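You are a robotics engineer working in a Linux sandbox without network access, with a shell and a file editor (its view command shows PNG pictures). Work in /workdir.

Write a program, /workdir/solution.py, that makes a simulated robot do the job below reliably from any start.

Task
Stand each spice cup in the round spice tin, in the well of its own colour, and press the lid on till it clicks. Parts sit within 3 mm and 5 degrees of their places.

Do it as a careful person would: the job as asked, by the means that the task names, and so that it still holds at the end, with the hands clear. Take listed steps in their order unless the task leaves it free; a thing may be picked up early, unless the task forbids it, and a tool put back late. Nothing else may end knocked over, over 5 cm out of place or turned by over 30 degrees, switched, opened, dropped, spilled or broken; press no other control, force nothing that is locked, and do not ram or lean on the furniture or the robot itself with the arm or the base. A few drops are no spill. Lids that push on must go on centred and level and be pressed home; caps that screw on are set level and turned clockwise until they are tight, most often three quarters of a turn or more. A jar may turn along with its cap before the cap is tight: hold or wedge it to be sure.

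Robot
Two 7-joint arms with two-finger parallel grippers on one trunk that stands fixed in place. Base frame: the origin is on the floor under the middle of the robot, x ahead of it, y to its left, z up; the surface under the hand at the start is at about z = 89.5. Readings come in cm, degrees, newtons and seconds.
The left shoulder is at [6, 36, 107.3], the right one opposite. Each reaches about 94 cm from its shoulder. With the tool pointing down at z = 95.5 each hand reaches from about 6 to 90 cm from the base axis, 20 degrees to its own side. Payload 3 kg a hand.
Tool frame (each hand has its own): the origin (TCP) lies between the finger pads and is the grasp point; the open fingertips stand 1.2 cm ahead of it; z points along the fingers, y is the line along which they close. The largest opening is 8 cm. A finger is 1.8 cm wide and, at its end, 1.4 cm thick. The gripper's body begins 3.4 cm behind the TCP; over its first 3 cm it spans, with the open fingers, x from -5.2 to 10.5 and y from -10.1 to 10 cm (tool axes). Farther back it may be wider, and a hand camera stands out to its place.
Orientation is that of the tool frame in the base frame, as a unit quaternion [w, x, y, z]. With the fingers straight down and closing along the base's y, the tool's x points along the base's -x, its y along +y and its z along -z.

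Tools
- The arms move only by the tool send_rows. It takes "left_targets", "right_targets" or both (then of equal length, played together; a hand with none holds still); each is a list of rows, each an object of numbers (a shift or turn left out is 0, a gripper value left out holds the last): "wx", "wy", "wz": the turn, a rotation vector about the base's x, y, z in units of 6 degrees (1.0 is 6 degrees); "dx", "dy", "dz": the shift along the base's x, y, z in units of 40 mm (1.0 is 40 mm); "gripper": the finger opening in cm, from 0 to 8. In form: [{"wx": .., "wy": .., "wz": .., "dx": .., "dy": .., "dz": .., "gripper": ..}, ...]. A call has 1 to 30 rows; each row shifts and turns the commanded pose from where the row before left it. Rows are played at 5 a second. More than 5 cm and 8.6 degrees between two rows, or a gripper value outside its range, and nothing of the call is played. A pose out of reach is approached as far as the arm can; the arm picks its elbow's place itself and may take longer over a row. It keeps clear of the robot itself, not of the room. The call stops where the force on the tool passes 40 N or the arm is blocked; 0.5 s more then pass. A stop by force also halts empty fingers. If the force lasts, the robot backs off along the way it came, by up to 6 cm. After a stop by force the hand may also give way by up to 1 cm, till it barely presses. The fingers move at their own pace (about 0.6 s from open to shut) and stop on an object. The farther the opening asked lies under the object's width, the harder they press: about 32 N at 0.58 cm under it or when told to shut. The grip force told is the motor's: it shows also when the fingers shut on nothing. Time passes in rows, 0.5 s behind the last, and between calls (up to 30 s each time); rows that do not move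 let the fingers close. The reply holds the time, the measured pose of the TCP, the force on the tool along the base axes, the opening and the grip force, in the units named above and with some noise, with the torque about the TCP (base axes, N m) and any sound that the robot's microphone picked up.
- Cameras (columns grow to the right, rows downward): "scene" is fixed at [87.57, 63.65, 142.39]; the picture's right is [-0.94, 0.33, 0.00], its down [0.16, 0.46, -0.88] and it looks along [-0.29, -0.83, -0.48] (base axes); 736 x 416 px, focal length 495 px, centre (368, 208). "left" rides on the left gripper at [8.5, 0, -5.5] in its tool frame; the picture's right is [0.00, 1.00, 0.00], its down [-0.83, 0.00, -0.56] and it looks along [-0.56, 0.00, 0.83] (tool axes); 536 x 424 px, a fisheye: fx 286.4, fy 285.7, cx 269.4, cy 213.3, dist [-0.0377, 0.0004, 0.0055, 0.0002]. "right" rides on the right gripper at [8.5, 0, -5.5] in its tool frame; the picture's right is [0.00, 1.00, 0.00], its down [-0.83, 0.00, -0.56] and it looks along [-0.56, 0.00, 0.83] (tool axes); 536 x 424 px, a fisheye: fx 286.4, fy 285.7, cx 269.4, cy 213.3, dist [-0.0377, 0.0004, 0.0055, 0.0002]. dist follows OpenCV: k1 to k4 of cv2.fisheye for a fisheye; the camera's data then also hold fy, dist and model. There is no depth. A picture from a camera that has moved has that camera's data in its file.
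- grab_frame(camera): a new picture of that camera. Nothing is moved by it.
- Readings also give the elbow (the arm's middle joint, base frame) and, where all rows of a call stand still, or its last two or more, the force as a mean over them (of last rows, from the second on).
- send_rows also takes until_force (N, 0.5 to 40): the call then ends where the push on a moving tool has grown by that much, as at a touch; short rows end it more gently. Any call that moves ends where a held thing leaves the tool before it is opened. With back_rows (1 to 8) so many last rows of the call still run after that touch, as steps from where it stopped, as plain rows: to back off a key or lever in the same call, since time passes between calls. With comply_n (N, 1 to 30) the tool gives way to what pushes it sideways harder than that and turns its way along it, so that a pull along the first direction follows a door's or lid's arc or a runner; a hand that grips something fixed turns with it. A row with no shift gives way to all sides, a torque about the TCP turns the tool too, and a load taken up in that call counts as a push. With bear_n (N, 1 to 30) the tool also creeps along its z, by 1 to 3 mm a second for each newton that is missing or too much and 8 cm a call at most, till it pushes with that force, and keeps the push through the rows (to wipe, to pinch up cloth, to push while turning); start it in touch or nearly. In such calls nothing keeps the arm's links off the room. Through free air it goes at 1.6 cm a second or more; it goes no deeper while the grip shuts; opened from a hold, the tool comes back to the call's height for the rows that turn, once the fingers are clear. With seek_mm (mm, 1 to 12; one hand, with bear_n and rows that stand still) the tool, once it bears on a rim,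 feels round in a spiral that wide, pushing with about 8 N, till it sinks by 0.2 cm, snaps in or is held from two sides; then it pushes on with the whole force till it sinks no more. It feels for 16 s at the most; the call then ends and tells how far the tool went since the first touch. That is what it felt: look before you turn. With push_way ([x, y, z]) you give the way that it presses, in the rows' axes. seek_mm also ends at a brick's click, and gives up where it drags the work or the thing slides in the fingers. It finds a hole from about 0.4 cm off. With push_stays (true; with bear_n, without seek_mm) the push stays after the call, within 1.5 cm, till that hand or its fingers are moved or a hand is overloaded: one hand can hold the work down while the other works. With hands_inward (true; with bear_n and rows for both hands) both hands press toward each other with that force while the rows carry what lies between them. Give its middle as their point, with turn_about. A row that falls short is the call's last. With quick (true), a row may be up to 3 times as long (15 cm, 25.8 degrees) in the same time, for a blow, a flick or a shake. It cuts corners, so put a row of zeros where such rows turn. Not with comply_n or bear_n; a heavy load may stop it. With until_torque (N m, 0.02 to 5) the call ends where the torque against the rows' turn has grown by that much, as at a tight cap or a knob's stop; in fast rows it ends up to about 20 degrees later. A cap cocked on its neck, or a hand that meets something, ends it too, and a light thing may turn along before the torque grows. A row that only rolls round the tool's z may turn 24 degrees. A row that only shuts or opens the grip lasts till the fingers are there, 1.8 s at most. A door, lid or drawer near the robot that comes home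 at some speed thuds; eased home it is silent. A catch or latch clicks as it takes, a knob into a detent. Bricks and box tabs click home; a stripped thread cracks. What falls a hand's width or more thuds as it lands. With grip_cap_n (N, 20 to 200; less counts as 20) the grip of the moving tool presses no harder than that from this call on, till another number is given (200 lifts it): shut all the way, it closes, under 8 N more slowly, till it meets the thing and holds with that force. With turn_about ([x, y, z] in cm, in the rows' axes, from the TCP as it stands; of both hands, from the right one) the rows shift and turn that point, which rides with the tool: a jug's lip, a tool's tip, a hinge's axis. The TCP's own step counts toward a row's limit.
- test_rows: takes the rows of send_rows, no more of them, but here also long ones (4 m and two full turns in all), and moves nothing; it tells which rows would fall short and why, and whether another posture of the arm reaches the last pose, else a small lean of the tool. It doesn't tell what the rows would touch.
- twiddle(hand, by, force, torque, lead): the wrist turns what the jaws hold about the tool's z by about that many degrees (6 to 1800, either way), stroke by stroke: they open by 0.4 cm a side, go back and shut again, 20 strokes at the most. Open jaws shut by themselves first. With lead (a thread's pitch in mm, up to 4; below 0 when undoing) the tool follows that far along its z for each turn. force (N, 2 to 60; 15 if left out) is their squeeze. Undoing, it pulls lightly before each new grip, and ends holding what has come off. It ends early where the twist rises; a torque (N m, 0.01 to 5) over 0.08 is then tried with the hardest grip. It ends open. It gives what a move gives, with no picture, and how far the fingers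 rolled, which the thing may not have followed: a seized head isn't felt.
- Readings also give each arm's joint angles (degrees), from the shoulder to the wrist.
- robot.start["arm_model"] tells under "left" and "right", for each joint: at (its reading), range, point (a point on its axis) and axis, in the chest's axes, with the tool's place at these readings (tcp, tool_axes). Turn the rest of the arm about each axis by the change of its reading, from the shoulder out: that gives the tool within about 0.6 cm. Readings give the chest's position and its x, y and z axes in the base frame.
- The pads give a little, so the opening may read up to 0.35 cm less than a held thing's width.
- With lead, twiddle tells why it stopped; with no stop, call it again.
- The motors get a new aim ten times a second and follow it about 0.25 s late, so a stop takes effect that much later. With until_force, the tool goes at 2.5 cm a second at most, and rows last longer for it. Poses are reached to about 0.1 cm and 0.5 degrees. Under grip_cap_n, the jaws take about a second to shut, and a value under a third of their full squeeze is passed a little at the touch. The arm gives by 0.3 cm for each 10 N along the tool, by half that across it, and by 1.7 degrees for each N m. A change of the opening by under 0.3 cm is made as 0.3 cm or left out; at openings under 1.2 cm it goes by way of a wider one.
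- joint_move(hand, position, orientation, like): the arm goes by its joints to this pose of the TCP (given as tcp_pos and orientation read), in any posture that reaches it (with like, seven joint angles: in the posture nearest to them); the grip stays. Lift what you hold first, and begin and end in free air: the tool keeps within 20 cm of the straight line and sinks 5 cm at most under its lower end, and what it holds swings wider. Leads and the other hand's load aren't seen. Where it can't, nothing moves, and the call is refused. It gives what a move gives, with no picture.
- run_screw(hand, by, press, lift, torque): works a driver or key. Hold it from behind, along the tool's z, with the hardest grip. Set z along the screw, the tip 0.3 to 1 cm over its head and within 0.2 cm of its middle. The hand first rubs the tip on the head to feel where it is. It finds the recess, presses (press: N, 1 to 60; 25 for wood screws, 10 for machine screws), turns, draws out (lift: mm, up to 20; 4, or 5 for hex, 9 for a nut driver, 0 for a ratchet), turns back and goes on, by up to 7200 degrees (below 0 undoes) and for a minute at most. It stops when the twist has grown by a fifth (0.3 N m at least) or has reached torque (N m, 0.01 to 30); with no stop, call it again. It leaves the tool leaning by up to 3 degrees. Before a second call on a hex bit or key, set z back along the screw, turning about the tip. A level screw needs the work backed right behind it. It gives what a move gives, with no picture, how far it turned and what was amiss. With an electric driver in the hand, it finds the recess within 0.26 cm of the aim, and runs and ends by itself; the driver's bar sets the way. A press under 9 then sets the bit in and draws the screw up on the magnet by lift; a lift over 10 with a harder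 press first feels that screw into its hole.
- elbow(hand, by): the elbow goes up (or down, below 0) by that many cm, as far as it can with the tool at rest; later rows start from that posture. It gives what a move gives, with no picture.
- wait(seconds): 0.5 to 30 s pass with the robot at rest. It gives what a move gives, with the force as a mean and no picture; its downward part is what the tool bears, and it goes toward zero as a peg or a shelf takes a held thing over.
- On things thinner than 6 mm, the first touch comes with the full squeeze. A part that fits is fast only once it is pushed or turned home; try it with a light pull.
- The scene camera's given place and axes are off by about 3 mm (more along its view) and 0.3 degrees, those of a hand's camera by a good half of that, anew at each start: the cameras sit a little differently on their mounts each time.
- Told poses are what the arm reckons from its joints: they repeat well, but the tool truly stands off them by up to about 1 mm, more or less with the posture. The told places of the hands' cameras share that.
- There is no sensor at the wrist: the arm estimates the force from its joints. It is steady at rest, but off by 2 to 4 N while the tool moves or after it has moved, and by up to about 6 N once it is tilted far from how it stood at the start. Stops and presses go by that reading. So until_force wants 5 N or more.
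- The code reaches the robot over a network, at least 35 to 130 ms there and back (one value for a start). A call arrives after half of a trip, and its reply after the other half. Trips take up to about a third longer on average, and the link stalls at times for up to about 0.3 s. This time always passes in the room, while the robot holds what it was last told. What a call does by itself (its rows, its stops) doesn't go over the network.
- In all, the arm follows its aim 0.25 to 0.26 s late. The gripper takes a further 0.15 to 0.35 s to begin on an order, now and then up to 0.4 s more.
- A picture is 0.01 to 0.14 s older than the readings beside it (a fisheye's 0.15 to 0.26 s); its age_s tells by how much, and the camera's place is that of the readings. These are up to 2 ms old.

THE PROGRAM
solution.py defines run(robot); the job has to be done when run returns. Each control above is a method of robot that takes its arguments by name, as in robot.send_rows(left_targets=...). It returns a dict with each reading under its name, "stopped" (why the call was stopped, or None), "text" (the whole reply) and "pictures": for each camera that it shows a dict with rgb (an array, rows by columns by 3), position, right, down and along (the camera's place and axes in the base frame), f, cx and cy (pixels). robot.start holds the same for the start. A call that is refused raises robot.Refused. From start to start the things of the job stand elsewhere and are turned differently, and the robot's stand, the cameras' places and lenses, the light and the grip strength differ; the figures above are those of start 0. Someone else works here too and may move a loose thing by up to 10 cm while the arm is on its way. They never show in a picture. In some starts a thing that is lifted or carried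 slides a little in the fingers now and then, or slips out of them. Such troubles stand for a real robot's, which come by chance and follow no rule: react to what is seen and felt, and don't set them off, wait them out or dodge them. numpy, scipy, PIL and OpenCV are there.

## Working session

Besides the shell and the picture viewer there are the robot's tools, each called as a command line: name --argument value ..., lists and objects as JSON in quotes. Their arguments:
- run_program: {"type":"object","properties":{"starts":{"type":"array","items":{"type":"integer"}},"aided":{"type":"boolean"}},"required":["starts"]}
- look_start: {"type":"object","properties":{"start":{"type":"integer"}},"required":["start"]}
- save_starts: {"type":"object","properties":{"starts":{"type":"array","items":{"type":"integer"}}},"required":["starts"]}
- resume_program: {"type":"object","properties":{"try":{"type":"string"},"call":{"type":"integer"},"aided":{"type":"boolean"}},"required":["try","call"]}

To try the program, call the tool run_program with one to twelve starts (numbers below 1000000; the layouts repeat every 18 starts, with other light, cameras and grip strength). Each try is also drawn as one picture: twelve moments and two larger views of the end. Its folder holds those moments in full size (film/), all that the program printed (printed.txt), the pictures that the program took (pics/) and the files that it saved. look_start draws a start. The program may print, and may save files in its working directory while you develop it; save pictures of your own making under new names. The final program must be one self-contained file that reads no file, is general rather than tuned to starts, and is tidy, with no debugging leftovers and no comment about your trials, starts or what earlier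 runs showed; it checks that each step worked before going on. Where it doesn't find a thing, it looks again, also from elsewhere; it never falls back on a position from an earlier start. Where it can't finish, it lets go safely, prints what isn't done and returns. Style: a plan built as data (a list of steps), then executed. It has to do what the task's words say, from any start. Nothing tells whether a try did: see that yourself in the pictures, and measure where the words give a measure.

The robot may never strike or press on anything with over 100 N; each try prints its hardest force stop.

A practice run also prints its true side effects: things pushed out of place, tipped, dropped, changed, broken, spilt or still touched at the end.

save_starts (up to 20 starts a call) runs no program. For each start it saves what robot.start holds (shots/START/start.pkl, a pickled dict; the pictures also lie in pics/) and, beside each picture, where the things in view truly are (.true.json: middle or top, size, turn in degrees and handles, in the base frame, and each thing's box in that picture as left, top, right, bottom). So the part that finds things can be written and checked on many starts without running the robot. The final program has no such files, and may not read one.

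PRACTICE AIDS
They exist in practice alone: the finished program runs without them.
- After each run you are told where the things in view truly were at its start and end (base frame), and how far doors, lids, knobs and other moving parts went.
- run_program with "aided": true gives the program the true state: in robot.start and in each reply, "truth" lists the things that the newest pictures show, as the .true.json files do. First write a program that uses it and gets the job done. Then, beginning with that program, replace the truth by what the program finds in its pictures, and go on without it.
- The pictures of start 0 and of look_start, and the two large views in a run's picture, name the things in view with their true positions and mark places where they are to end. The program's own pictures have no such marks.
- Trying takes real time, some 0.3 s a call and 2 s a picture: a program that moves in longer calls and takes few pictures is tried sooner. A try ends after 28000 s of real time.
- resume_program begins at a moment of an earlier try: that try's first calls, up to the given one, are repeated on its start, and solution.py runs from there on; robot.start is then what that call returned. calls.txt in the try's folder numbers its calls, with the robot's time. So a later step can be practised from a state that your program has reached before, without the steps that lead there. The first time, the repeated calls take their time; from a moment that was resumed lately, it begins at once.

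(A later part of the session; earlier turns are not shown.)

run_program --starts '[1,2,3,4,5,6,7,8,9,10,11,12]'

```text
start 1: the program ran to its end; ended at 321 s after 162 calls; force stops 0; side effects: none; picture: runs/007_start1/film.png
truly, at the start (base frame, cm): spice tin middle [62.0, -22.2, 92.3], turned 0.0 degrees; turmeric cup middle [54.4, -2.9, 91.9], turned -141.0 degrees; chilli cup middle [78.8, -7.1, 91.9], turned -65.0 degrees; elachi cup middle [57.9, 18.8, 91.9], turned -121.0 degrees; salt cup middle [61.2, 8.8, 91.9], turned -102.0 degrees; jeera cup middle [62.4, -6.4, 91.9], turned -107.0 degrees; pepper cup middle [70.8, 0.9, 91.9], turned 68.0 degrees; cloves cup middle [70.3, -8.3, 91.9], turned 39.0 degrees; masala cup middle [73.6, 19.9, 91.9], turned -91.0 degrees; spice tin lid middle [66.3, -45.1, 91.5], turned 102.0 degrees; water jug middle [90.0, -14.3, 97.0], turned 90.0 degrees; dial middle [85.0, -49.0, 94.3], turned to 0.0 degrees (shut 0.0, open 355.0); fourth bench drawer middle [72.9, -31.3, 76.2], slid to 0.0 (shut 0.0, open 39.0); enamel mug middle [85.0, 50.9, 93.8], turned 90.0 degrees; filter tap middle [101.1, -35.0, 108.7], turned to -0.0 degrees (shut 0.0, open 50.0); cup of amasi starter middle [85.0, 3.0, 92.8], turned -90.0 degrees
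truly, at the end (base frame, cm): spice tin middle [62.0, -22.2, 92.3], turned 0.0 degrees; turmeric cup middle [62.1, -16.3, 92.3], turned -100.0 degrees; chilli cup middle [57.5, -18.6, 92.3], turned -104.0 degrees; elachi cup middle [56.3, -23.5, 92.3], turned -161.0 degrees; salt cup middle [59.5, -27.4, 92.3], turned -112.0 degrees; jeera cup middle [64.6, -27.6, 92.3], turned -47.0 degrees; pepper cup middle [67.6, -23.6, 92.3], turned 28.0 degrees; cloves cup middle [66.6, -18.6, 92.3], turned 40.0 degrees; masala cup middle [62.0, -22.3, 92.3], turned -90.0 degrees; spice tin lid middle [62.0, -22.2, 95.9], turned 102.0 degrees; dial middle [85.0, -49.0, 94.3], turned to 0.0 degrees (shut 0.0, open 355.0)
truly, parts that move: dial turns from 0 (shut) to 355 (open) degrees: 0 at the start, 0 to 0 on the way, 0 at the end; fourth bench drawer slides from 0 (shut) to 390 (open) mm: 0 at the start, 0 to 0 on the way, 0 at the end; filter tap turns from 0 (shut) to 50 (open) degrees: -0 at the start, -0 to -0 on the way, -0 at the end; roti press lid turns from 0 (shut) to 100 (open) degrees: 100 at the start, 100 to 100 on the way, 100 at the end; third bench drawer slides from 0 (shut) to 390 (open) mm: 0 at the start, 0 to 0 on the way, 0 at the end

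start 2: the program ran to its end; ended at 320 s after 160 calls; force stops 0; side effects: none; picture: runs/007_start2/film.png
truly, at the start (base frame, cm): spice tin middle [64.4, -26.1, 92.3], turned -88.0 degrees; turmeric cup middle [55.7, 5.7, 91.9], turned -91.0 degrees; chilli cup middle [78.2, -24.0, 91.9], turned -156.0 degrees; elachi cup middle [67.5, -7.2, 91.9], turned -72.0 degrees; salt cup middle [54.9, 16.1, 91.9], turned 147.0 degrees; jeera cup middle [75.9, -12.2, 91.9], turned -113.0 degrees; pepper cup middle [74.3, 13.3, 91.9], turned -125.0 degrees; cloves cup middle [56.8, -9.8, 91.9], turned 162.0 degrees; masala cup middle [66.3, 2.4, 91.9], turned -21.0 degrees; spice tin lid middle [65.8, -49.8, 91.5], turned 42.0 degrees
truly, at the end (base frame, cm): spice tin middle [64.4, -26.1, 92.3], turned -88.0 degrees; turmeric cup middle [70.3, -25.9, 92.3], turned -121.0 degrees; chilli cup middle [67.9, -21.4, 92.3], turned -166.0 degrees; elachi cup middle [62.9, -20.4, 92.3], turned -22.0 degrees; salt cup middle [59.1, -23.7, 92.3], turned 67.0 degrees; jeera cup middle [59.3, -28.8, 92.3], turned -83.0 degrees; pepper cup middle [63.4, -31.8, 92.3], turned -95.0 degrees; cloves cup middle [68.3, -30.5, 92.3], turned 62.0 degrees; masala cup middle [64.5, -26.1, 92.3], turned -21.0 degrees; spice tin lid middle [64.4, -26.1, 95.9], turned 42.0 degrees
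truly, parts that move: roti press lid turns from 0 (shut) to 100 (open) degrees: 100 at the start, 100 to 100 on the way, 100 at the end; third bench drawer slides from 0 (shut) to 390 (open) mm: 0 at the start, 0 to 0 on the way, 0 at the end; dial turns from 0 (shut) to 355 (open) degrees: 0 at the start, 0 to 0 on the way, 0 at the end; fourth bench drawer slides from 0 (shut) to 390 (open) mm: 0 at the start, 0 to 0 on the way, 0 at the end; filter tap turns from 0 (shut) to 50 (open) degrees: -0 at the start, -0 to -0 on the way, -0 at the end

start 3: the program ran to its end; ended at 426 s after 216 calls; force stops 0; side effects: none; picture: runs/007_start3/film.png
truly, at the start (base frame, cm): spice tin middle [66.0, -15.5, 92.3], turned -90.0 degrees; turmeric cup middle [56.5, 21.6, 91.9], turned -162.0 degrees; chilli cup middle [64.1, 6.5, 91.9], turned 168.0 degrees; elachi cup middle [56.8, 8.6, 91.9], turned -104.0 degrees; salt cup middle [53.5, -13.1, 91.9], turned -85.0 degrees; jeera cup middle [70.9, 22.9, 91.9], turned -50.0 degrees; pepper cup middle [54.1, -0.6, 91.9], turned -5.0 degrees; cloves cup middle [66.2, -2.5, 91.9], turned 84.0 degrees; masala cup middle [75.7, 4.8, 91.9], turned -90.0 degrees; spice tin lid middle [69.5, -37.1, 91.5], turned 2.0 degrees; dial middle [85.0, -44.0, 94.3], turned to 0.0 degrees (shut 0.0, open 355.0); cup of amasi starter middle [85.0, 8.0, 92.8], turned -90.0 degrees; filter tap middle [101.1, -30.0, 108.7], turned to -0.0 degrees (shut 0.0, open 50.0); kitchen timer middle [85.0, -44.0, 91.2], turned -90.0 degrees; water jug middle [90.0, -9.3, 97.0], turned 90.0 degrees; third bench drawer middle [72.9, 21.2, 76.2], slid to 0.0 (shut 0.0, open 39.0)
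truly, at the end (base frame, cm): spice tin middle [66.1, -15.5, 92.3], turned -90.0 degrees; turmeric cup middle [72.0, -15.5, 92.3], turned 153.0 degrees; chilli cup middle [69.8, -10.9, 92.3], turned 148.0 degrees; elachi cup middle [64.8, -9.8, 92.3], turned -76.0 degrees; salt cup middle [60.9, -13.0, 92.3], turned -34.0 degrees; jeera cup middle [60.9, -18.1, 92.3], turned -21.0 degrees; pepper cup middle [64.8, -21.2, 92.3], turned 18.0 degrees; cloves cup middle [69.7, -20.0, 92.3], turned 134.0 degrees; masala cup middle [66.1, -15.5, 92.3], turned -94.0 degrees; spice tin lid middle [66.1, -15.5, 95.9], turned 2.0 degrees; dial middle [85.0, -44.0, 94.3], turned to 0.0 degrees (shut 0.0, open 355.0)
truly, parts that move: dial turns from 0 (shut) to 355 (open) degrees: 0 at the start, 0 to 0 on the way, 0 at the end; filter tap turns from 0 (shut) to 50 (open) degrees: -0 at the start, -0 to -0 on the way, -0 at the end; third bench drawer slides from 0 (shut) to 390 (open) mm: 0 at the start, 0 to 0 on the way, 0 at the end; roti press lid turns from 0 (shut) to 100 (open) degrees: 100 at the start, 100 to 100 on the way, 100 at the end; fourth bench drawer slides from 0 (shut) to 390 (open) mm: 0 at the start, 0 to 0 on the way, 0 at the end; kitchen scale tare button slides from 0 (shut) to 2 (open) mm: -0 at the start, -0 to -0 on the way, -0 at the end
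Trying to stand the white cup in its well: the cup keeps meeting something above its well.
Trying to stand the yellow cup in its well: the right arm was stopped (stopped in row 5 (right hand): the held thing left the tool; the commanded pose is now the measured one).

start 4: the program ran to its end; ended at 348 s after 174 calls; force stops 0; side effects: none; picture: runs/007_start4/film.png
truly, at the start (base frame, cm): spice tin middle [62.5, -21.0, 92.3], turned -86.0 degrees; turmeric cup middle [54.6, 9.1, 91.9], turned -140.0 degrees; chilli cup middle [79.0, -19.7, 91.9], turned -178.0 degrees; elachi cup middle [66.9, 3.3, 91.9], turned -82.0 degrees; salt cup middle [73.2, -5.5, 91.9], turned 58.0 degrees; jeera cup middle [56.6, -3.3, 91.9], turned -111.0 degrees; pepper cup middle [68.8, 16.1, 91.9], turned -142.0 degrees; cloves cup middle [64.4, -5.6, 91.9], turned -104.0 degrees; masala cup middle [60.1, 17.8, 91.9], turned 66.0 degrees; spice tin lid middle [66.7, -45.3, 91.5], turned -32.0 degrees
truly, at the end (base frame, cm): spice tin middle [62.5, -20.9, 92.3], turned -86.0 degrees; turmeric cup middle [68.4, -20.5, 92.3], turned 179.0 degrees; chilli cup middle [65.9, -16.1, 92.3], turned -178.0 degrees; elachi cup middle [60.8, -15.4, 92.3], turned -102.0 degrees; salt cup middle [57.1, -18.7, 92.3], turned 28.0 degrees; jeera cup middle [57.5, -23.8, 92.3], turned -132.0 degrees; cloves cup middle [66.4, -25.2, 92.3], turned 166.0 degrees; spice tin lid middle [62.5, -20.9, 95.9], turned -33.0 degrees; dial middle [85.0, -49.0, 94.3], turned to 0.0 degrees (shut 0.0, open 355.0)
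truly, parts that move: dial turns from 0 (shut) to 355 (open) degrees: 0 at the start, 0 to 0 on the way, 0 at the end; roti press lid turns from 0 (shut) to 100 (open) degrees: 100 at the start, 100 to 100 on the way, 100 at the end; third bench drawer slides from 0 (shut) to 390 (open) mm: 0 at the start, 0 to 0 on the way, 0 at the end; fourth bench drawer slides from 0 (shut) to 390 (open) mm: 0 at the start, 0 to 0 on the way, 0 at the end; filter tap turns from 0 (shut) to 50 (open) degrees: -0 at the start, -0 to -0 on the way, -0 at the end
Trying to stand the yellow cup in its well: the fingers don't hold the knob.

start 5: the program ran to its end; ended at 379 s after 193 calls; force stops 0; side effects: none; picture: runs/007_start5/film.png
truly, at the start (base frame, cm): spice tin middle [67.6, -10.0, 92.3], turned -93.0 degrees; turmeric cup middle [63.5, 19.1, 91.9], turned -90.0 degrees; chilli cup middle [59.5, 10.4, 91.9], turned 42.0 degrees; elachi cup middle [73.5, 16.9, 91.9], turned -7.0 degrees; salt cup middle [78.9, 29.8, 91.9], turned 86.0 degrees; jeera cup middle [61.5, 3.3, 91.9], turned -91.0 degrees; pepper cup middle [69.3, 30.4, 91.9], turned 117.0 degrees; cloves cup middle [82.5, -1.6, 91.9], turned 70.0 degrees; masala cup middle [80.5, 8.8, 91.9], turned 159.0 degrees; spice tin lid middle [69.0, -32.7, 91.5], turned -174.0 degrees
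truly, at the end (base frame, cm): spice tin middle [67.7, -10.0, 92.3], turned -93.0 degrees; turmeric cup middle [73.6, -10.3, 92.3], turned -120.0 degrees; chilli cup middle [71.6, -5.7, 92.3], turned 33.0 degrees; elachi cup middle [66.7, -4.3, 92.3], turned -37.0 degrees; salt cup middle [62.6, -7.1, 92.3], turned 96.0 degrees; jeera cup middle [62.4, -12.3, 92.3], turned -130.0 degrees; pepper cup middle [66.1, -15.6, 92.3], turned 58.0 degrees; cloves cup middle [71.1, -14.8, 92.3], turned 172.0 degrees; masala cup middle [67.7, -10.1, 92.3], turned 149.0 degrees; spice tin lid middle [67.7, -10.0, 95.9], turned -173.0 degrees
truly, parts that move: third bench drawer slides from 0 (shut) to 390 (open) mm: 0 at the start, 0 to 0 on the way, 0 at the end; roti press lid turns from 0 (shut) to 100 (open) degrees: 100 at the start, 100 to 100 on the way, 100 at the end; dial turns from 0 (shut) to 355 (open) degrees: 0 at the start, 0 to 0 on the way, 0 at the end; fourth bench drawer slides from 0 (shut) to 390 (open) mm: 0 at the start, 0 to 0 on the way, 0 at the end; filter tap turns from 0 (shut) to 50 (open) degrees: -0 at the start, -0 to -0 on the way, -0 at the end; kitchen scale tare button slides from 0 (shut) to 2 (open) mm: -0 at the start, -0 to -0 on the way, -0 at the end
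Trying to stand the blue cup in its well: the fingers don't hold the knob.
Trying to stand the black cup in its well: the well can't be reached with this grasp.

start 6: the program ran to its end; ended at 368 s after 185 calls; force stops 0; side effects: none; picture: runs/007_start6/film.png
truly, at the start (base frame, cm): spice tin middle [65.2, -5.7, 92.3], turned -81.0 degrees; turmeric cup middle [67.3, 25.5, 91.9], turned 99.0 degrees; chilli cup middle [76.0, 25.8, 91.9], turned 89.0 degrees; elachi cup middle [57.2, 16.7, 91.9], turned -74.0 degrees; salt cup middle [76.3, 9.1, 91.9], turned 33.0 degrees; jeera cup middle [55.8, 9.9, 91.9], turned -92.0 degrees; pepper cup middle [74.6, 17.4, 91.9], turned -83.0 degrees; cloves cup middle [66.9, 13.4, 91.9], turned -110.0 degrees; masala cup middle [57.7, 25.3, 91.9], turned -5.0 degrees; spice tin lid middle [65.0, -31.3, 91.5], turned -112.0 degrees; cup of amasi starter middle [85.0, 18.0, 92.8], turned -90.0 degrees; dial middle [85.0, -34.0, 94.3], turned to 0.0 degrees (shut 0.0, open 355.0); filter tap middle [101.1, -20.0, 108.7], turned to -0.0 degrees (shut 0.0, open 50.0); third bench drawer middle [72.9, 31.2, 76.2], slid to 0.0 (shut 0.0, open 39.0); water jug middle [90.0, 0.7, 97.0], turned 90.0 degrees; kitchen timer middle [85.0, -34.0, 91.2], turned -90.0 degrees
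truly, at the end (base frame, cm): spice tin middle [65.3, -5.7, 92.3], turned -81.0 degrees; turmeric cup middle [71.1, -4.7, 92.3], turned 109.0 degrees; chilli cup middle [68.1, -0.6, 92.3], turned 22.0 degrees; elachi cup middle [63.1, -0.2, 92.3], turned -37.0 degrees; salt cup middle [59.7, -4.0, 92.3], turned 33.0 degrees; jeera cup middle [60.5, -9.0, 92.3], turned -113.0 degrees; pepper cup middle [64.9, -11.5, 92.3], turned -123.0 degrees; cloves cup middle [69.6, -9.6, 92.3], turned -126.0 degrees; masala cup middle [65.4, -5.6, 92.3], turned -4.0 degrees; spice tin lid middle [65.3, -5.7, 95.9], turned -113.0 degrees; teaspoon middle [77.5, -62.3, 89.8], turned 90.0 degrees
truly, parts that move: dial turns from 0 (shut) to 355 (open) degrees: 0 at the start, 0 to 0 on the way, 0 at the end; filter tap turns from 0 (shut) to 50 (open) degrees: -0 at the start, -0 to -0 on the way, -0 at the end; third bench drawer slides from 0 (shut) to 390 (open) mm: 0 at the start, 0 to 0 on the way, 0 at the end; roti press lid turns from 0 (shut) to 100 (open) degrees: 100 at the start, 100 to 100 on the way, 100 at the end; fourth bench drawer slides from 0 (shut) to 390 (open) mm: 0 at the start, 0 to 0 on the way, 0 at the end; kitchen scale tare button slides from 0 (shut) to 2 (open) mm: -0 at the start, -0 to -0 on the way, -0 at the end
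Trying to stand the purple cup in its well: the left arm was stopped (stopped in row 6 (left hand): the held thing left the tool; the commanded pose is now the measured one).
Trying to stand the red cup in its well: the left arm was stopped (stopped in row 5 (left hand): the held thing left the tool; the commanded pose is now the measured one).

start 7: the program ran to its end; ended at 337 s after 164 calls; force stops 0; side effects: none; picture: runs/007_start7/film.png
truly, at the start (base frame, cm): spice tin middle [64.6, -14.3, 92.3], turned -100.0 degrees; turmeric cup middle [56.1, 12.8, 91.9], turned -108.0 degrees; chilli cup middle [79.8, -5.8, 91.9], turned -177.0 degrees; elachi cup middle [60.7, 0.2, 91.9], turned 168.0 degrees; salt cup middle [56.8, 24.3, 91.9], turned -160.0 degrees; jeera cup middle [63.1, 8.0, 91.9], turned 175.0 degrees; pepper cup middle [68.9, 22.1, 91.9], turned -128.0 degrees; cloves cup middle [74.5, 2.3, 91.9], turned -175.0 degrees; masala cup middle [73.9, 12.8, 91.9], turned -92.0 degrees; spice tin lid middle [63.1, -36.9, 91.5], turned -170.0 degrees; cup of amasi starter middle [85.0, 8.0, 92.8], turned -90.0 degrees; third bench drawer middle [72.9, 21.2, 76.2], slid to 0.0 (shut 0.0, open 39.0)
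truly, at the end (base frame, cm): spice tin middle [64.6, -14.3, 92.3], turned -100.0 degrees; turmeric cup middle [70.3, -15.3, 92.3], turned -178.0 degrees; chilli cup middle [69.0, -10.5, 92.3], turned -127.0 degrees; elachi cup middle [64.3, -8.4, 92.3], turned -148.0 degrees; salt cup middle [59.8, -10.9, 92.3], turned -159.0 degrees; jeera cup middle [59.0, -16.0, 92.3], turned 135.0 degrees; pepper cup middle [62.3, -19.7, 92.3], turned 172.0 degrees; cloves cup middle [67.4, -19.5, 92.3], turned -95.0 degrees; masala cup middle [64.6, -14.4, 92.3], turned -91.0 degrees; spice tin lid middle [64.6, -14.3, 95.9], turned -170.0 degrees; dial middle [85.0, -44.0, 94.3], turned to 0.0 degrees (shut 0.0, open 355.0)
truly, parts that move: third bench drawer slides from 0 (shut) to 390 (open) mm: 0 at the start, 0 to 0 on the way, 0 at the end; dial turns from 0 (shut) to 355 (open) degrees: 0 at the start, 0 to 0 on the way, 0 at the end; roti press lid turns from 0 (shut) to 100 (open) degrees: 100 at the start, 100 to 100 on the way, 100 at the end; fourth bench drawer slides from 0 (shut) to 390 (open) mm: 0 at the start, 0 to 0 on the way, 0 at the end; filter tap turns from 0 (shut) to 50 (open) degrees: -0 at the start, -0 to -0 on the way, -0 at the end; kitchen scale tare button slides from 0 (shut) to 2 (open) mm: -0 at the start, -0 to -0 on the way, -0 at the end

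start 8: the program crashed; ended at 567 s after 250 calls; force stops 0; side effects: none; picture: runs/007_start8/film.png
truly, at the start (base frame, cm): spice tin middle [62.5, -11.1, 92.3], turned -89.0 degrees; turmeric cup middle [62.1, 29.0, 91.9], turned -67.0 degrees; chilli cup middle [79.9, -3.4, 91.9], turned 23.0 degrees; elachi cup middle [58.4, 11.4, 91.9], turned -111.0 degrees; salt cup middle [77.6, 29.7, 91.9], turned -87.0 degrees; jeera cup middle [56.9, 3.9, 91.9], turned -90.0 degrees; pepper cup middle [81.8, -16.9, 91.9], turned -2.0 degrees; cloves cup middle [72.2, 5.0, 91.9], turned -89.0 degrees; masala cup middle [70.2, 16.6, 91.9], turned -6.0 degrees; spice tin lid middle [64.3, -35.3, 91.5], turned -29.0 degrees; dial middle [85.0, -39.0, 94.3], turned to 0.0 degrees (shut 0.0, open 355.0); filter tap middle [101.1, -25.0, 108.7], turned to -0.0 degrees (shut 0.0, open 50.0); kitchen timer middle [85.0, -39.0, 91.2], turned -90.0 degrees; cup of amasi starter middle [85.0, 13.0, 92.8], turned -90.0 degrees; water jug middle [90.0, -4.3, 97.0], turned 90.0 degrees; third bench drawer middle [72.9, 26.2, 76.2], slid to 0.0 (shut 0.0, open 39.0)
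truly, at the end (base frame, cm): spice tin middle [62.5, -11.0, 92.3], turned -89.0 degrees; turmeric cup middle [68.4, -10.9, 92.3], turned -84.0 degrees; chilli cup middle [66.2, -6.5, 92.3], turned 116.0 degrees; elachi cup middle [61.2, -5.3, 92.3], turned -59.0 degrees; salt cup middle [57.2, -8.6, 92.3], turned -97.0 degrees; jeera cup middle [57.2, -13.6, 92.3], turned -118.0 degrees; pepper cup middle [61.3, -16.7, 92.3], turned 36.0 degrees; cloves cup middle [66.2, -15.5, 92.3], turned -99.0 degrees; masala cup middle [62.5, -11.0, 92.3], turned 4.0 degrees; spice tin lid middle [64.2, -35.6, 91.5], turned -25.0 degrees; dial middle [85.0, -39.0, 94.3], turned to 0.0 degrees (shut 0.0, open 355.0); kitchen timer middle [85.0, -39.0, 91.2], turned -90.0 degrees; fourth bench drawer middle [72.9, -21.3, 76.2], slid to 0.0 (shut 0.0, open 39.0); teaspoon middle [77.5, -67.3, 89.8], turned 90.0 degrees; enamel mug middle [88.0, -58.1, 93.8], turned 90.0 degrees; filter tap middle [101.1, -25.0, 108.7], turned to -0.0 degrees (shut 0.0, open 50.0)
truly, parts that move: dial turns from 0 (shut) to 355 (open) degrees: 0 at the start, 0 to 0 on the way, 0 at the end; filter tap turns from 0 (shut) to 50 (open) degrees: -0 at the start, -0 to -0 on the way, -0 at the end; third bench drawer slides from 0 (shut) to 390 (open) mm: 0 at the start, 0 to 0 on the way, 0 at the end; roti press lid turns from 0 (shut) to 100 (open) degrees: 100 at the start, 100 to 100 on the way, 100 at the end; fourth bench drawer slides from 0 (shut) to 390 (open) mm: 0 at the start, 0 to 0 on the way, 0 at the end; kitchen scale tare button slides from 0 (shut) to 2 (open) mm: -0 at the start, -0 to -0 on the way, -0 at the end
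Trying to stand the blue cup in its well: the right arm was stopped (stopped in row 8 (right hand): the held thing left the tool; the commanded pose is now the measured one).
Trying to stand the green cup in its well: the right arm was stopped (stopped in row 9 (right hand): the held thing left the tool; the commanded pose is now the measured one).
Trying to stand the green cup in its well: the green cup can't be found.
Trying to stand the green cup in its well: no grasp has room enough.
Trying to stand the green cup in its well: no grasp has room enough.
Trying to stand the black cup in its well: the fingers don't hold the knob.
Trying to stand the black cup in its well: no grasp has room enough.
Trying to stand the black cup in its well: no grasp has room enough.
Trying to stand the black cup in its well: no grasp has room enough.
Trying to stand the yellow cup in its well: the left arm was stopped (stopped in row 9 (left hand): the held thing left the tool; the commanded pose is now the measured one).
Trying to stand the yellow cup in its well: the fingers don't hold the knob.
Trying to press the lid on: the right arm was stopped (stopped in row 7 (right hand): the held thing left the tool; the commanded pose is now the measured one).
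Traceback (most recent call last):
  File "solution.py", line 1265, in run
    try: _run(r)
         ~~~~^^^
  File "solution.py", line 1234, in run
    for step in execute(job, plan):
                ~~~~~~~^^^^^^^^^^^
  File "solution.py", line 1214, in execute
    step.action(job, *step.arguments)
    ~~~~~~~~~~~^^^^^^^^^^^^^^^^^^^^^^
  File "solution.py", line 1159, in close_lid
    transfer = self.room.choose_transfer(self.room.things["lid"])
                                         ~~~~~~~~~~~~~~~~^^^^^^^
KeyError: 'lid'

start 9: the program ran to its end; ended at 413 s after 194 calls; force stops 0; side effects: none; picture: runs/007_start9/film.png
truly, at the start (base frame, cm): spice tin middle [76.0, -10.5, 92.3], turned -90.0 degrees; turmeric cup middle [62.0, -2.8, 91.9], turned -20.0 degrees; chilli cup middle [78.5, 16.1, 91.9], turned 142.0 degrees; elachi cup middle [75.5, 24.5, 91.9], turned -179.0 degrees; salt cup middle [67.3, 25.9, 91.9], turned -144.0 degrees; jeera cup middle [66.7, 5.8, 91.9], turned -53.0 degrees; pepper cup middle [86.7, 4.9, 91.9], turned -167.0 degrees; cloves cup middle [76.4, 7.7, 91.9], turned -106.0 degrees; masala cup middle [86.2, 30.4, 91.9], turned -48.0 degrees; spice tin lid middle [73.8, -31.6, 91.5], turned 79.0 degrees
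truly, at the end (base frame, cm): spice tin middle [76.0, -10.5, 92.3], turned -90.0 degrees; turmeric cup middle [81.8, -10.6, 92.3], turned -60.0 degrees; chilli cup middle [79.7, -6.0, 92.3], turned 176.0 degrees; elachi cup middle [74.7, -4.8, 92.3], turned 133.0 degrees; salt cup middle [70.8, -8.0, 92.3], turned -144.0 degrees; jeera cup middle [70.8, -13.1, 92.3], turned -73.0 degrees; pepper cup middle [74.7, -16.2, 92.3], turned -148.0 degrees; cloves cup middle [79.6, -15.1, 92.3], turned -176.0 degrees; masala cup middle [76.1, -10.5, 92.3], turned -48.0 degrees; spice tin lid middle [76.0, -10.5, 95.9], turned 79.0 degrees
truly, parts that move: third bench drawer slides from 0 (shut) to 390 (open) mm: 0 at the start, 0 to 0 on the way, 0 at the end; dial turns from 0 (shut) to 355 (open) degrees: 0 at the start, 0 to 0 on the way, 0 at the end; filter tap turns from 0 (shut) to 50 (open) degrees: -0 at the start, -0 to -0 on the way, -0 at the end; fourth bench drawer slides from 0 (shut) to 390 (open) mm: 0 at the start, 0 to 0 on the way, 0 at the end; kitchen scale tare button slides from 0 (shut) to 2 (open) mm: -0 at the start, -0 to -0 on the way, -0 at the end; roti press lid turns from 0 (shut) to 100 (open) degrees: 100 at the start, 100 to 100 on the way, 100 at the end
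Trying to stand the red cup in its well: the left arm was stopped (stopped in row 6 (left hand): the held thing left the tool; the commanded pose is now the measured one).

start 10: the program ran to its end; ended at 382 s after 188 calls; force stops 0; side effects: none; picture: runs/007_start10/film.png
truly, at the start (base frame, cm): spice tin middle [67.2, -24.3, 92.3], turned -90.0 degrees; turmeric cup middle [58.8, 3.3, 91.9], turned -32.0 degrees; chilli cup middle [80.6, -21.8, 91.9], turned -163.0 degrees; elachi cup middle [62.4, -3.8, 91.9], turned -90.0 degrees; salt cup middle [62.2, 12.8, 91.9], turned -124.0 degrees; jeera cup middle [65.0, -10.3, 91.9], turned -89.0 degrees; pepper cup middle [74.0, -11.0, 91.9], turned -75.0 degrees; cloves cup middle [79.5, 12.9, 91.9], turned -27.0 degrees; masala cup middle [73.1, 3.7, 91.9], turned -88.0 degrees; spice tin lid middle [70.3, -49.8, 91.5], turned 55.0 degrees; cup of amasi starter middle [90.0, -2.0, 92.8], turned -90.0 degrees; fourth bench drawer middle [77.9, -36.3, 76.2], slid to 0.0 (shut 0.0, open 39.0)
truly, at the end (base frame, cm): spice tin middle [67.4, -24.4, 92.3], turned -90.0 degrees; turmeric cup middle [73.1, -24.4, 92.3], turned -97.0 degrees; chilli cup middle [71.0, -19.8, 92.3], turned -163.0 degrees; elachi cup middle [66.1, -18.7, 92.3], turned -41.0 degrees; salt cup middle [62.0, -21.9, 92.3], turned 163.0 degrees; jeera cup middle [62.1, -26.9, 92.3], turned -126.0 degrees; pepper cup middle [66.0, -30.1, 92.3], turned -75.0 degrees; cloves cup middle [71.0, -29.0, 92.3], turned -37.0 degrees; masala cup middle [67.3, -24.4, 92.3], turned -78.0 degrees; spice tin lid middle [67.4, -24.4, 95.9], turned 55.0 degrees
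truly, parts that move: fourth bench drawer slides from 0 (shut) to 390 (open) mm: 0 at the start, 0 to 0 on the way, 0 at the end; third bench drawer slides from 0 (shut) to 390 (open) mm: 0 at the start, 0 to 0 on the way, 0 at the end; roti press lid turns from 0 (shut) to 100 (open) degrees: 100 at the start, 100 to 100 on the way, 100 at the end; dial turns from 0 (shut) to 355 (open) degrees: 0 at the start, 0 to 0 on the way, 0 at the end; filter tap turns from 0 (shut) to 50 (open) degrees: -0 at the start, -0 to -0 on the way, -0 at the end
Trying to stand the blue cup in its well: the right arm was stopped (stopped in row 5 (right hand): the held thing left the tool; the commanded pose is now the measured one).

start 11: the program ran to its end; ended at 389 s after 193 calls; force stops 0; side effects: none; picture: runs/007_start11/film.png
truly, at the start (base frame, cm): spice tin middle [73.4, -10.9, 92.3], turned -100.0 degrees; turmeric cup middle [67.9, 19.8, 91.9], turned 5.0 degrees; chilli cup middle [92.5, -17.6, 91.9], turned -161.0 degrees; elachi cup middle [64.3, 11.3, 91.9], turned -159.0 degrees; salt cup middle [71.5, 29.7, 91.9], turned 91.0 degrees; jeera cup middle [67.8, 3.7, 91.9], turned -87.0 degrees; pepper cup middle [74.2, 10.5, 91.9], turned -88.0 degrees; cloves cup middle [82.5, 7.9, 91.9], turned -131.0 degrees; masala cup middle [77.4, 17.9, 91.9], turned -86.0 degrees; spice tin lid middle [77.0, -33.9, 91.5], turned 0.0 degrees
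truly, at the end (base frame, cm): spice tin middle [73.4, -10.9, 92.3], turned -100.0 degrees; turmeric cup middle [79.1, -11.9, 92.3], turned -75.0 degrees; chilli cup middle [77.8, -7.1, 92.3], turned 179.0 degrees; elachi cup middle [73.1, -5.1, 92.3], turned -129.0 degrees; salt cup middle [68.7, -7.5, 92.3], turned 91.0 degrees; jeera cup middle [67.8, -12.5, 92.3], turned -117.0 degrees; pepper cup middle [71.2, -16.3, 92.3], turned -69.0 degrees; cloves cup middle [76.3, -16.0, 92.3], turned -91.0 degrees; masala cup middle [73.4, -11.0, 92.3], turned -86.0 degrees; spice tin lid middle [73.4, -10.9, 95.9], turned -1.0 degrees
truly, parts that move: third bench drawer slides from 0 (shut) to 390 (open) mm: 0 at the start, 0 to 0 on the way, 0 at the end; dial turns from 0 (shut) to 355 (open) degrees: 0 at the start, 0 to 0 on the way, 0 at the end; filter tap turns from 0 (shut) to 50 (open) degrees: -0 at the start, -0 to -0 on the way, -0 at the end; fourth bench drawer slides from 0 (shut) to 390 (open) mm: 0 at the start, 0 to 0 on the way, 0 at the end; kitchen scale tare button slides from 0 (shut) to 2 (open) mm: -0 at the start, -0 to -0 on the way, -0 at the end

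start 12: the program ran to its end; ended at 327 s after 164 calls; force stops 0; side effects: none; picture: runs/007_start12/film.png
truly, at the start (base frame, cm): spice tin middle [71.0, -10.5, 92.3], turned -90.0 degrees; turmeric cup middle [71.7, 15.8, 91.9], turned -43.0 degrees; chilli cup middle [80.1, 12.9, 91.9], turned 123.0 degrees; elachi cup middle [63.5, 12.7, 91.9], turned 105.0 degrees; salt cup middle [63.5, 30.1, 91.9], turned 149.0 degrees; jeera cup middle [62.4, 5.0, 91.9], turned -83.0 degrees; pepper cup middle [72.1, 5.7, 91.9], turned -12.0 degrees; cloves cup middle [86.7, -17.2, 91.9], turned -7.0 degrees; masala cup middle [80.8, 22.8, 91.9], turned -80.0 degrees; spice tin lid middle [68.5, -31.6, 91.5], turned 82.0 degrees; dial middle [90.0, -39.0, 94.3], turned to 0.0 degrees (shut 0.0, open 355.0); kitchen timer middle [90.0, -39.0, 91.2], turned -90.0 degrees; fourth bench drawer middle [77.9, -21.3, 76.2], slid to 0.0 (shut 0.0, open 39.0); water jug middle [95.0, -4.3, 97.0], turned 90.0 degrees; filter tap middle [106.1, -25.0, 108.7], turned to -0.0 degrees (shut 0.0, open 50.0)
truly, at the end (base frame, cm): spice tin middle [71.1, -10.5, 92.3], turned -90.0 degrees; turmeric cup middle [76.9, -10.5, 92.3], turned -83.0 degrees; chilli cup middle [74.7, -6.0, 92.3], turned -168.0 degrees; elachi cup middle [69.8, -4.7, 92.3], turned 145.0 degrees; salt cup middle [65.9, -8.0, 92.3], turned 139.0 degrees; jeera cup middle [65.8, -13.0, 92.3], turned -113.0 degrees; pepper cup middle [69.8, -16.2, 92.3], turned 18.0 degrees; cloves cup middle [74.8, -15.1, 92.3], turned -88.0 degrees; masala cup middle [71.1, -10.6, 92.3], turned -80.0 degrees; spice tin lid middle [71.1, -10.5, 95.9], turned 82.0 degrees
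truly, parts that move: dial turns from 0 (shut) to 355 (open) degrees: 0 at the start, 0 to 0 on the way, 0 at the end; fourth bench drawer slides from 0 (shut) to 390 (open) mm: 0 at the start, 0 to 0 on the way, 0 at the end; filter tap turns from 0 (shut) to 50 (open) degrees: -0 at the start, -0 to -0 on the way, -0 at the end; third bench drawer slides from 0 (shut) to 390 (open) mm: 0 at the start, 0 to 0 on the way, 0 at the end; roti press lid turns from 0 (shut) to 100 (open) degrees: 100 at the start, 100 to 100 on the way, 100 at the end; kitchen scale tare button slides from 0 (shut) to 2 (open) mm: -0 at the start, -0 to -0 on the way, -0 at the end
```

```bash
cd /workdir; tr() { grep -v "^   \[.*\] t=.*\]  $" runs/$1/trace.txt | sed 's/; the commanded pose.*//; s/the held thing left the tool/LEFT/; s/{.until_force.: \(.*\)}/uf\1/' | cut -c1-150; }; tr 007_start8 | sed -n '15,200p' | grep -v "seated?\|uf7 $" | awk '/pic /{p=$3; next}{print p": "$0}' | head -130
```

```text
:   find orange 0.86 [70.45 16.72 89.47]
: Done: find the tin, its lid and the cups.
:   transfer blue right 0.36 None 60 30 0
8:   find blue 0.88 [56.99  4.   89.46]
8:    [19] t=53.8 r n=9 [56.94, 4.01, 101.34] w 0.0 F [-0.3, 0.2, -0.6]  ['stopped in row 8 (right hand): LEFT
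8: Trying to stand the blue cup in its well: the right arm was stopped (stopped in row 8 (right hand): LEFT
9:   find blue 0.26 [ 86.69 -59.03  89.5 ]
10:   find blue 0.27 [88.56 -4.42 89.5 ]
10:   find blue 0.26 [ 86.69 -59.03  89.5 ]
11:   find blue 0.5 [103.06   6.88  89.5 ]
11:   find blue 0.72 [56.27  3.76 89.5 ]
11:   transfer blue right 0.36 None 60 30 0
12:   find blue 0.89 [55.84  4.43 89.47]
13:   held 0.9406762962773858 [-0.13 -0.02  0.11] [ 0.05  0.58 57.3 ]
14:   held 0.8841175349935514 [-0.12 -0.    0.11] [ 0.23  0.01 57.3 ]
14:   find tin 0.92 [ 62.69 -11.02  89.45]
14:    [40] t=94.4 r n=9 [57.45, -13.61, 94.43] w 1.4 F [1.1, -2.1, 0.6] uf7 ["stopped in row 9 (right hand): the force on the tool changed by as much as 
14:   short -0.07 [ 0.08  0.04 -0.07]
15:   find tin 0.92 [ 62.71 -11.02  89.44]
15: Done: stand the blue cup in its well.
15:   transfer green right 0.57 None 60 100 0
16:   find green 0.92 [58.59 11.5  89.46]
17:   held 0.9566271361844697 [-0.03 -0.01 -0.01] [ 0.39  0.34 57.3 ]
17:    [52] t=113.7 r n=11 [61.31, -5.4, 101.38] w 0.0 F [0.0, 0.7, -0.4]  ['stopped in row 9 (right hand): LEFT
17: Trying to stand the green cup in its well: the right arm was stopped (stopped in row 9 (right hand): LEFT
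18:   find green 0.4 [56.95 -3.95 89.5 ]
19:   find green 0.1 [55.5  -8.44 89.5 ]
19:   find green 0.28 [55.78 -5.32 89.5 ]
20:   find green 0.37 [60.29 -3.41 89.5 ]
20:   find green 0.46 [57.   -3.95 89.5 ]
21:   find green 0.45 [62.06 -4.12 89.5 ]
21:   find green 0.37 [60.55 -3.27 89.49]
22:   find green 0.23 [ 72.3  -45.73  89.5 ]
22:   find green 0.47 [62.16 -3.86 89.5 ]
23:   find green 0.0 None
23:   find green 0.45 [62.06 -4.12 89.5 ]
24:   find green 0.0 None
24:   find green 0.0 None
25:   find green 0.0 None
25:   find green 0.0 None
26:   find green 0.36 [87.87 60.64 89.5 ]
26:   find green 0.36 [87.87 60.64 89.5 ]
27:   find green 0.41 [85.38 63.32 89.5 ]
27:   find green 0.36 [87.88 60.64 89.5 ]
28:   find green 0.32 [83.37 59.15 89.5 ]
28:   find green 0.27 [84.24 57.92 89.5 ]
28: Trying to stand the green cup in its well: the green cup can't be found.
29:   find green 0.0 None
30:   find green 0.0 None
30:   find green 0.0 None
31:   find green 0.35 [88.08 60.81 89.5 ]
31:   find green 0.35 [88.08 60.81 89.5 ]
32:   find green 0.46 [85.37 63.36 89.5 ]
32:   find green 0.3 [84.72 57.72 89.5 ]
33:   find green 0.35 [83.46 59.28 89.5 ]
33:   find green 0.27 [84.28 57.98 89.5 ]
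34:   find green 0.43 [56.99 -3.78 89.5 ]
34:   find green 0.52 [61.7  -4.02 89.49]
35:   find green 0.21 [55.61 -7.41 89.5 ]
35:   find green 0.35 [83.46 59.28 89.5 ]
36:   find green 0.37 [60.27 -3.35 89.5 ]
36:   find green 0.38 [60.81 -3.4  89.49]
37:   find green 0.56 [61.47 -4.33 89.5 ]
37: Trying to stand the green cup in its well: no grasp has room enough.
37: Trying to stand the green cup in its well: no grasp has room enough.
37:   transfer purple left 0.97 None -40 -50 10
38:   find purple 0.89 [72.53  5.05 89.49]
39:   held 0.8987345952823654 [-0.02  0.16  0.24] [ 0.21 -0.25 57.3 ]
40:   held 0.9519632137889357 [0.   0.15 0.26] [ 0.02 -0.12 57.3 ]
40:   find tin 0.81 [ 62.76 -11.01  89.47]
40:    [113] t=295.2 l n=10 [66.39, -15.6, 94.61] w 1.37 F [-0.8, -0.9, 1.1] uf7 ["stopped in row 10 (left hand): the force on the tool changed by as much
40:   short -0.07 [ 0.02 -0.02 -0.07]
41:   find tin 0.84 [ 62.8  -11.05  89.44]
41: Done: stand the purple cup in its well.
41:   transfer black right 1.49 None 30 70 10
42:   find black 0.73 [ 81.97 -16.81  89.47]
43:   held 0.7617406031500645 [0.09 0.03 0.12] [-0.44 -0.34 57.3 ]
44:   held 0.29459406673795124 [ 0.11 -0.05  0.02] [-0.19  0.28 57.3 ]
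44:   find tin 0.79 [ 62.65 -10.83  89.45]
44:    [129] t=325.1 r n=13 [61.48, -16.44, 98.92] w 0.0 F [0.2, -0.5, 0.6] uf7 ['stopped in row 6 (right hand): LEFT
44: Trying to stand the black cup in its well: the fingers don't hold the knob.
45:   find black 0.35 [ 68.47 -16.71  89.5 ]
46:   find black 0.35 [ 49.6  -27.06  89.5 ]
46:   find black 0.25 [108.02 -16.34  89.5 ]
47:   find black 0.43 [ 61.33 -18.22  89.5 ]
47:   find black 0.25 [108.02 -16.34  89.5 ]
48:   find black 0.41 [ 61.92 -17.48  89.5 ]
48:   find black 0.31 [ 61.74 -17.72  89.51]
49:   find black 0.59 [108.29 -62.33  89.5 ]
49: Trying to stand the black cup in its well: no grasp has room enough.
49: Trying to stand the black cup in its well: no grasp has room enough.
49: Trying to stand the black cup in its well: no grasp has room enough.
49:   transfer red right 4.58 None -30 60 18
50:   find red 0.94 [80.06 -3.41 89.47]
51:   held 0.8959637737267765 [0.14 0.09 0.18] [-0.63 -0.41 57.3 ]
52:   held 0.8760944301163393 [ 0.14 -0.01  0.38] [ 0.04  0.41 57.3 ]
52:   find tin 0.85 [ 62.6  -10.81  89.47]
52:    [157] t=385.0 r n=9 [66.23, -6.2, 95.21] w 1.4 F [-1.4, -1.4, 0.1] uf7 ["stopped in row 7 (right hand): the force on the tool changed by as much as
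52:   short 0.39 [ 0.06 -0.05  0.39]
53:   find tin 0.77 [ 62.66 -10.81  89.43]
53: Done: stand the red cup in its well.
53:   transfer orange left 0.36 None -40 -40 0
54:   find orange 0.97 [70.46 16.67 89.46]
55:   held 0.9330572615109275 [0.03 0.2  0.08] [ 0.08 -0.53 57.3 ]
56:   held 0.8568340304896133 [0.07 0.18 0.1 ] [ 0.06 -0.59 57.3 ]
56:   find tin 0.79 [ 62.75 -10.96  89.47]
56:    [174] t=418.0 l n=10 [62.74, -11.17, 94.46] w 1.4 F [0.5, -0.3, 1.4] uf7 ["stopped in row 10 (left hand): the force on the tool changed by as much 
56:   short -0.05 [-0.02  0.04 -0.05]
57:   find tin 0.79 [ 62.76 -10.99  89.45]
57: Done: stand the orange cup in its well.
57:   transfer yellow left 1.97 None -30 -20 10
58:   find yellow 0.94 [62.41 29.11 89.48]
59:   held 0.9326779123455546 [0.06 0.21 0.23] [ 0.06  0.16 57.3 ]
59:    [186] t=438.9 l n=17 [66.36, 3.68, 101.3] w 0.0 F [0.8, -0.7, 0.9]  ['stopped in row 9 (left hand): LEFT
59: Trying to stand the yellow cup in its well: the left arm was stopped (stopped in row 9 (left hand): LEFT
60:   find yellow 0.6 [65.52  9.86 89.5 ]
60:   transfer yellow right 1.25 None 60 30 0
```

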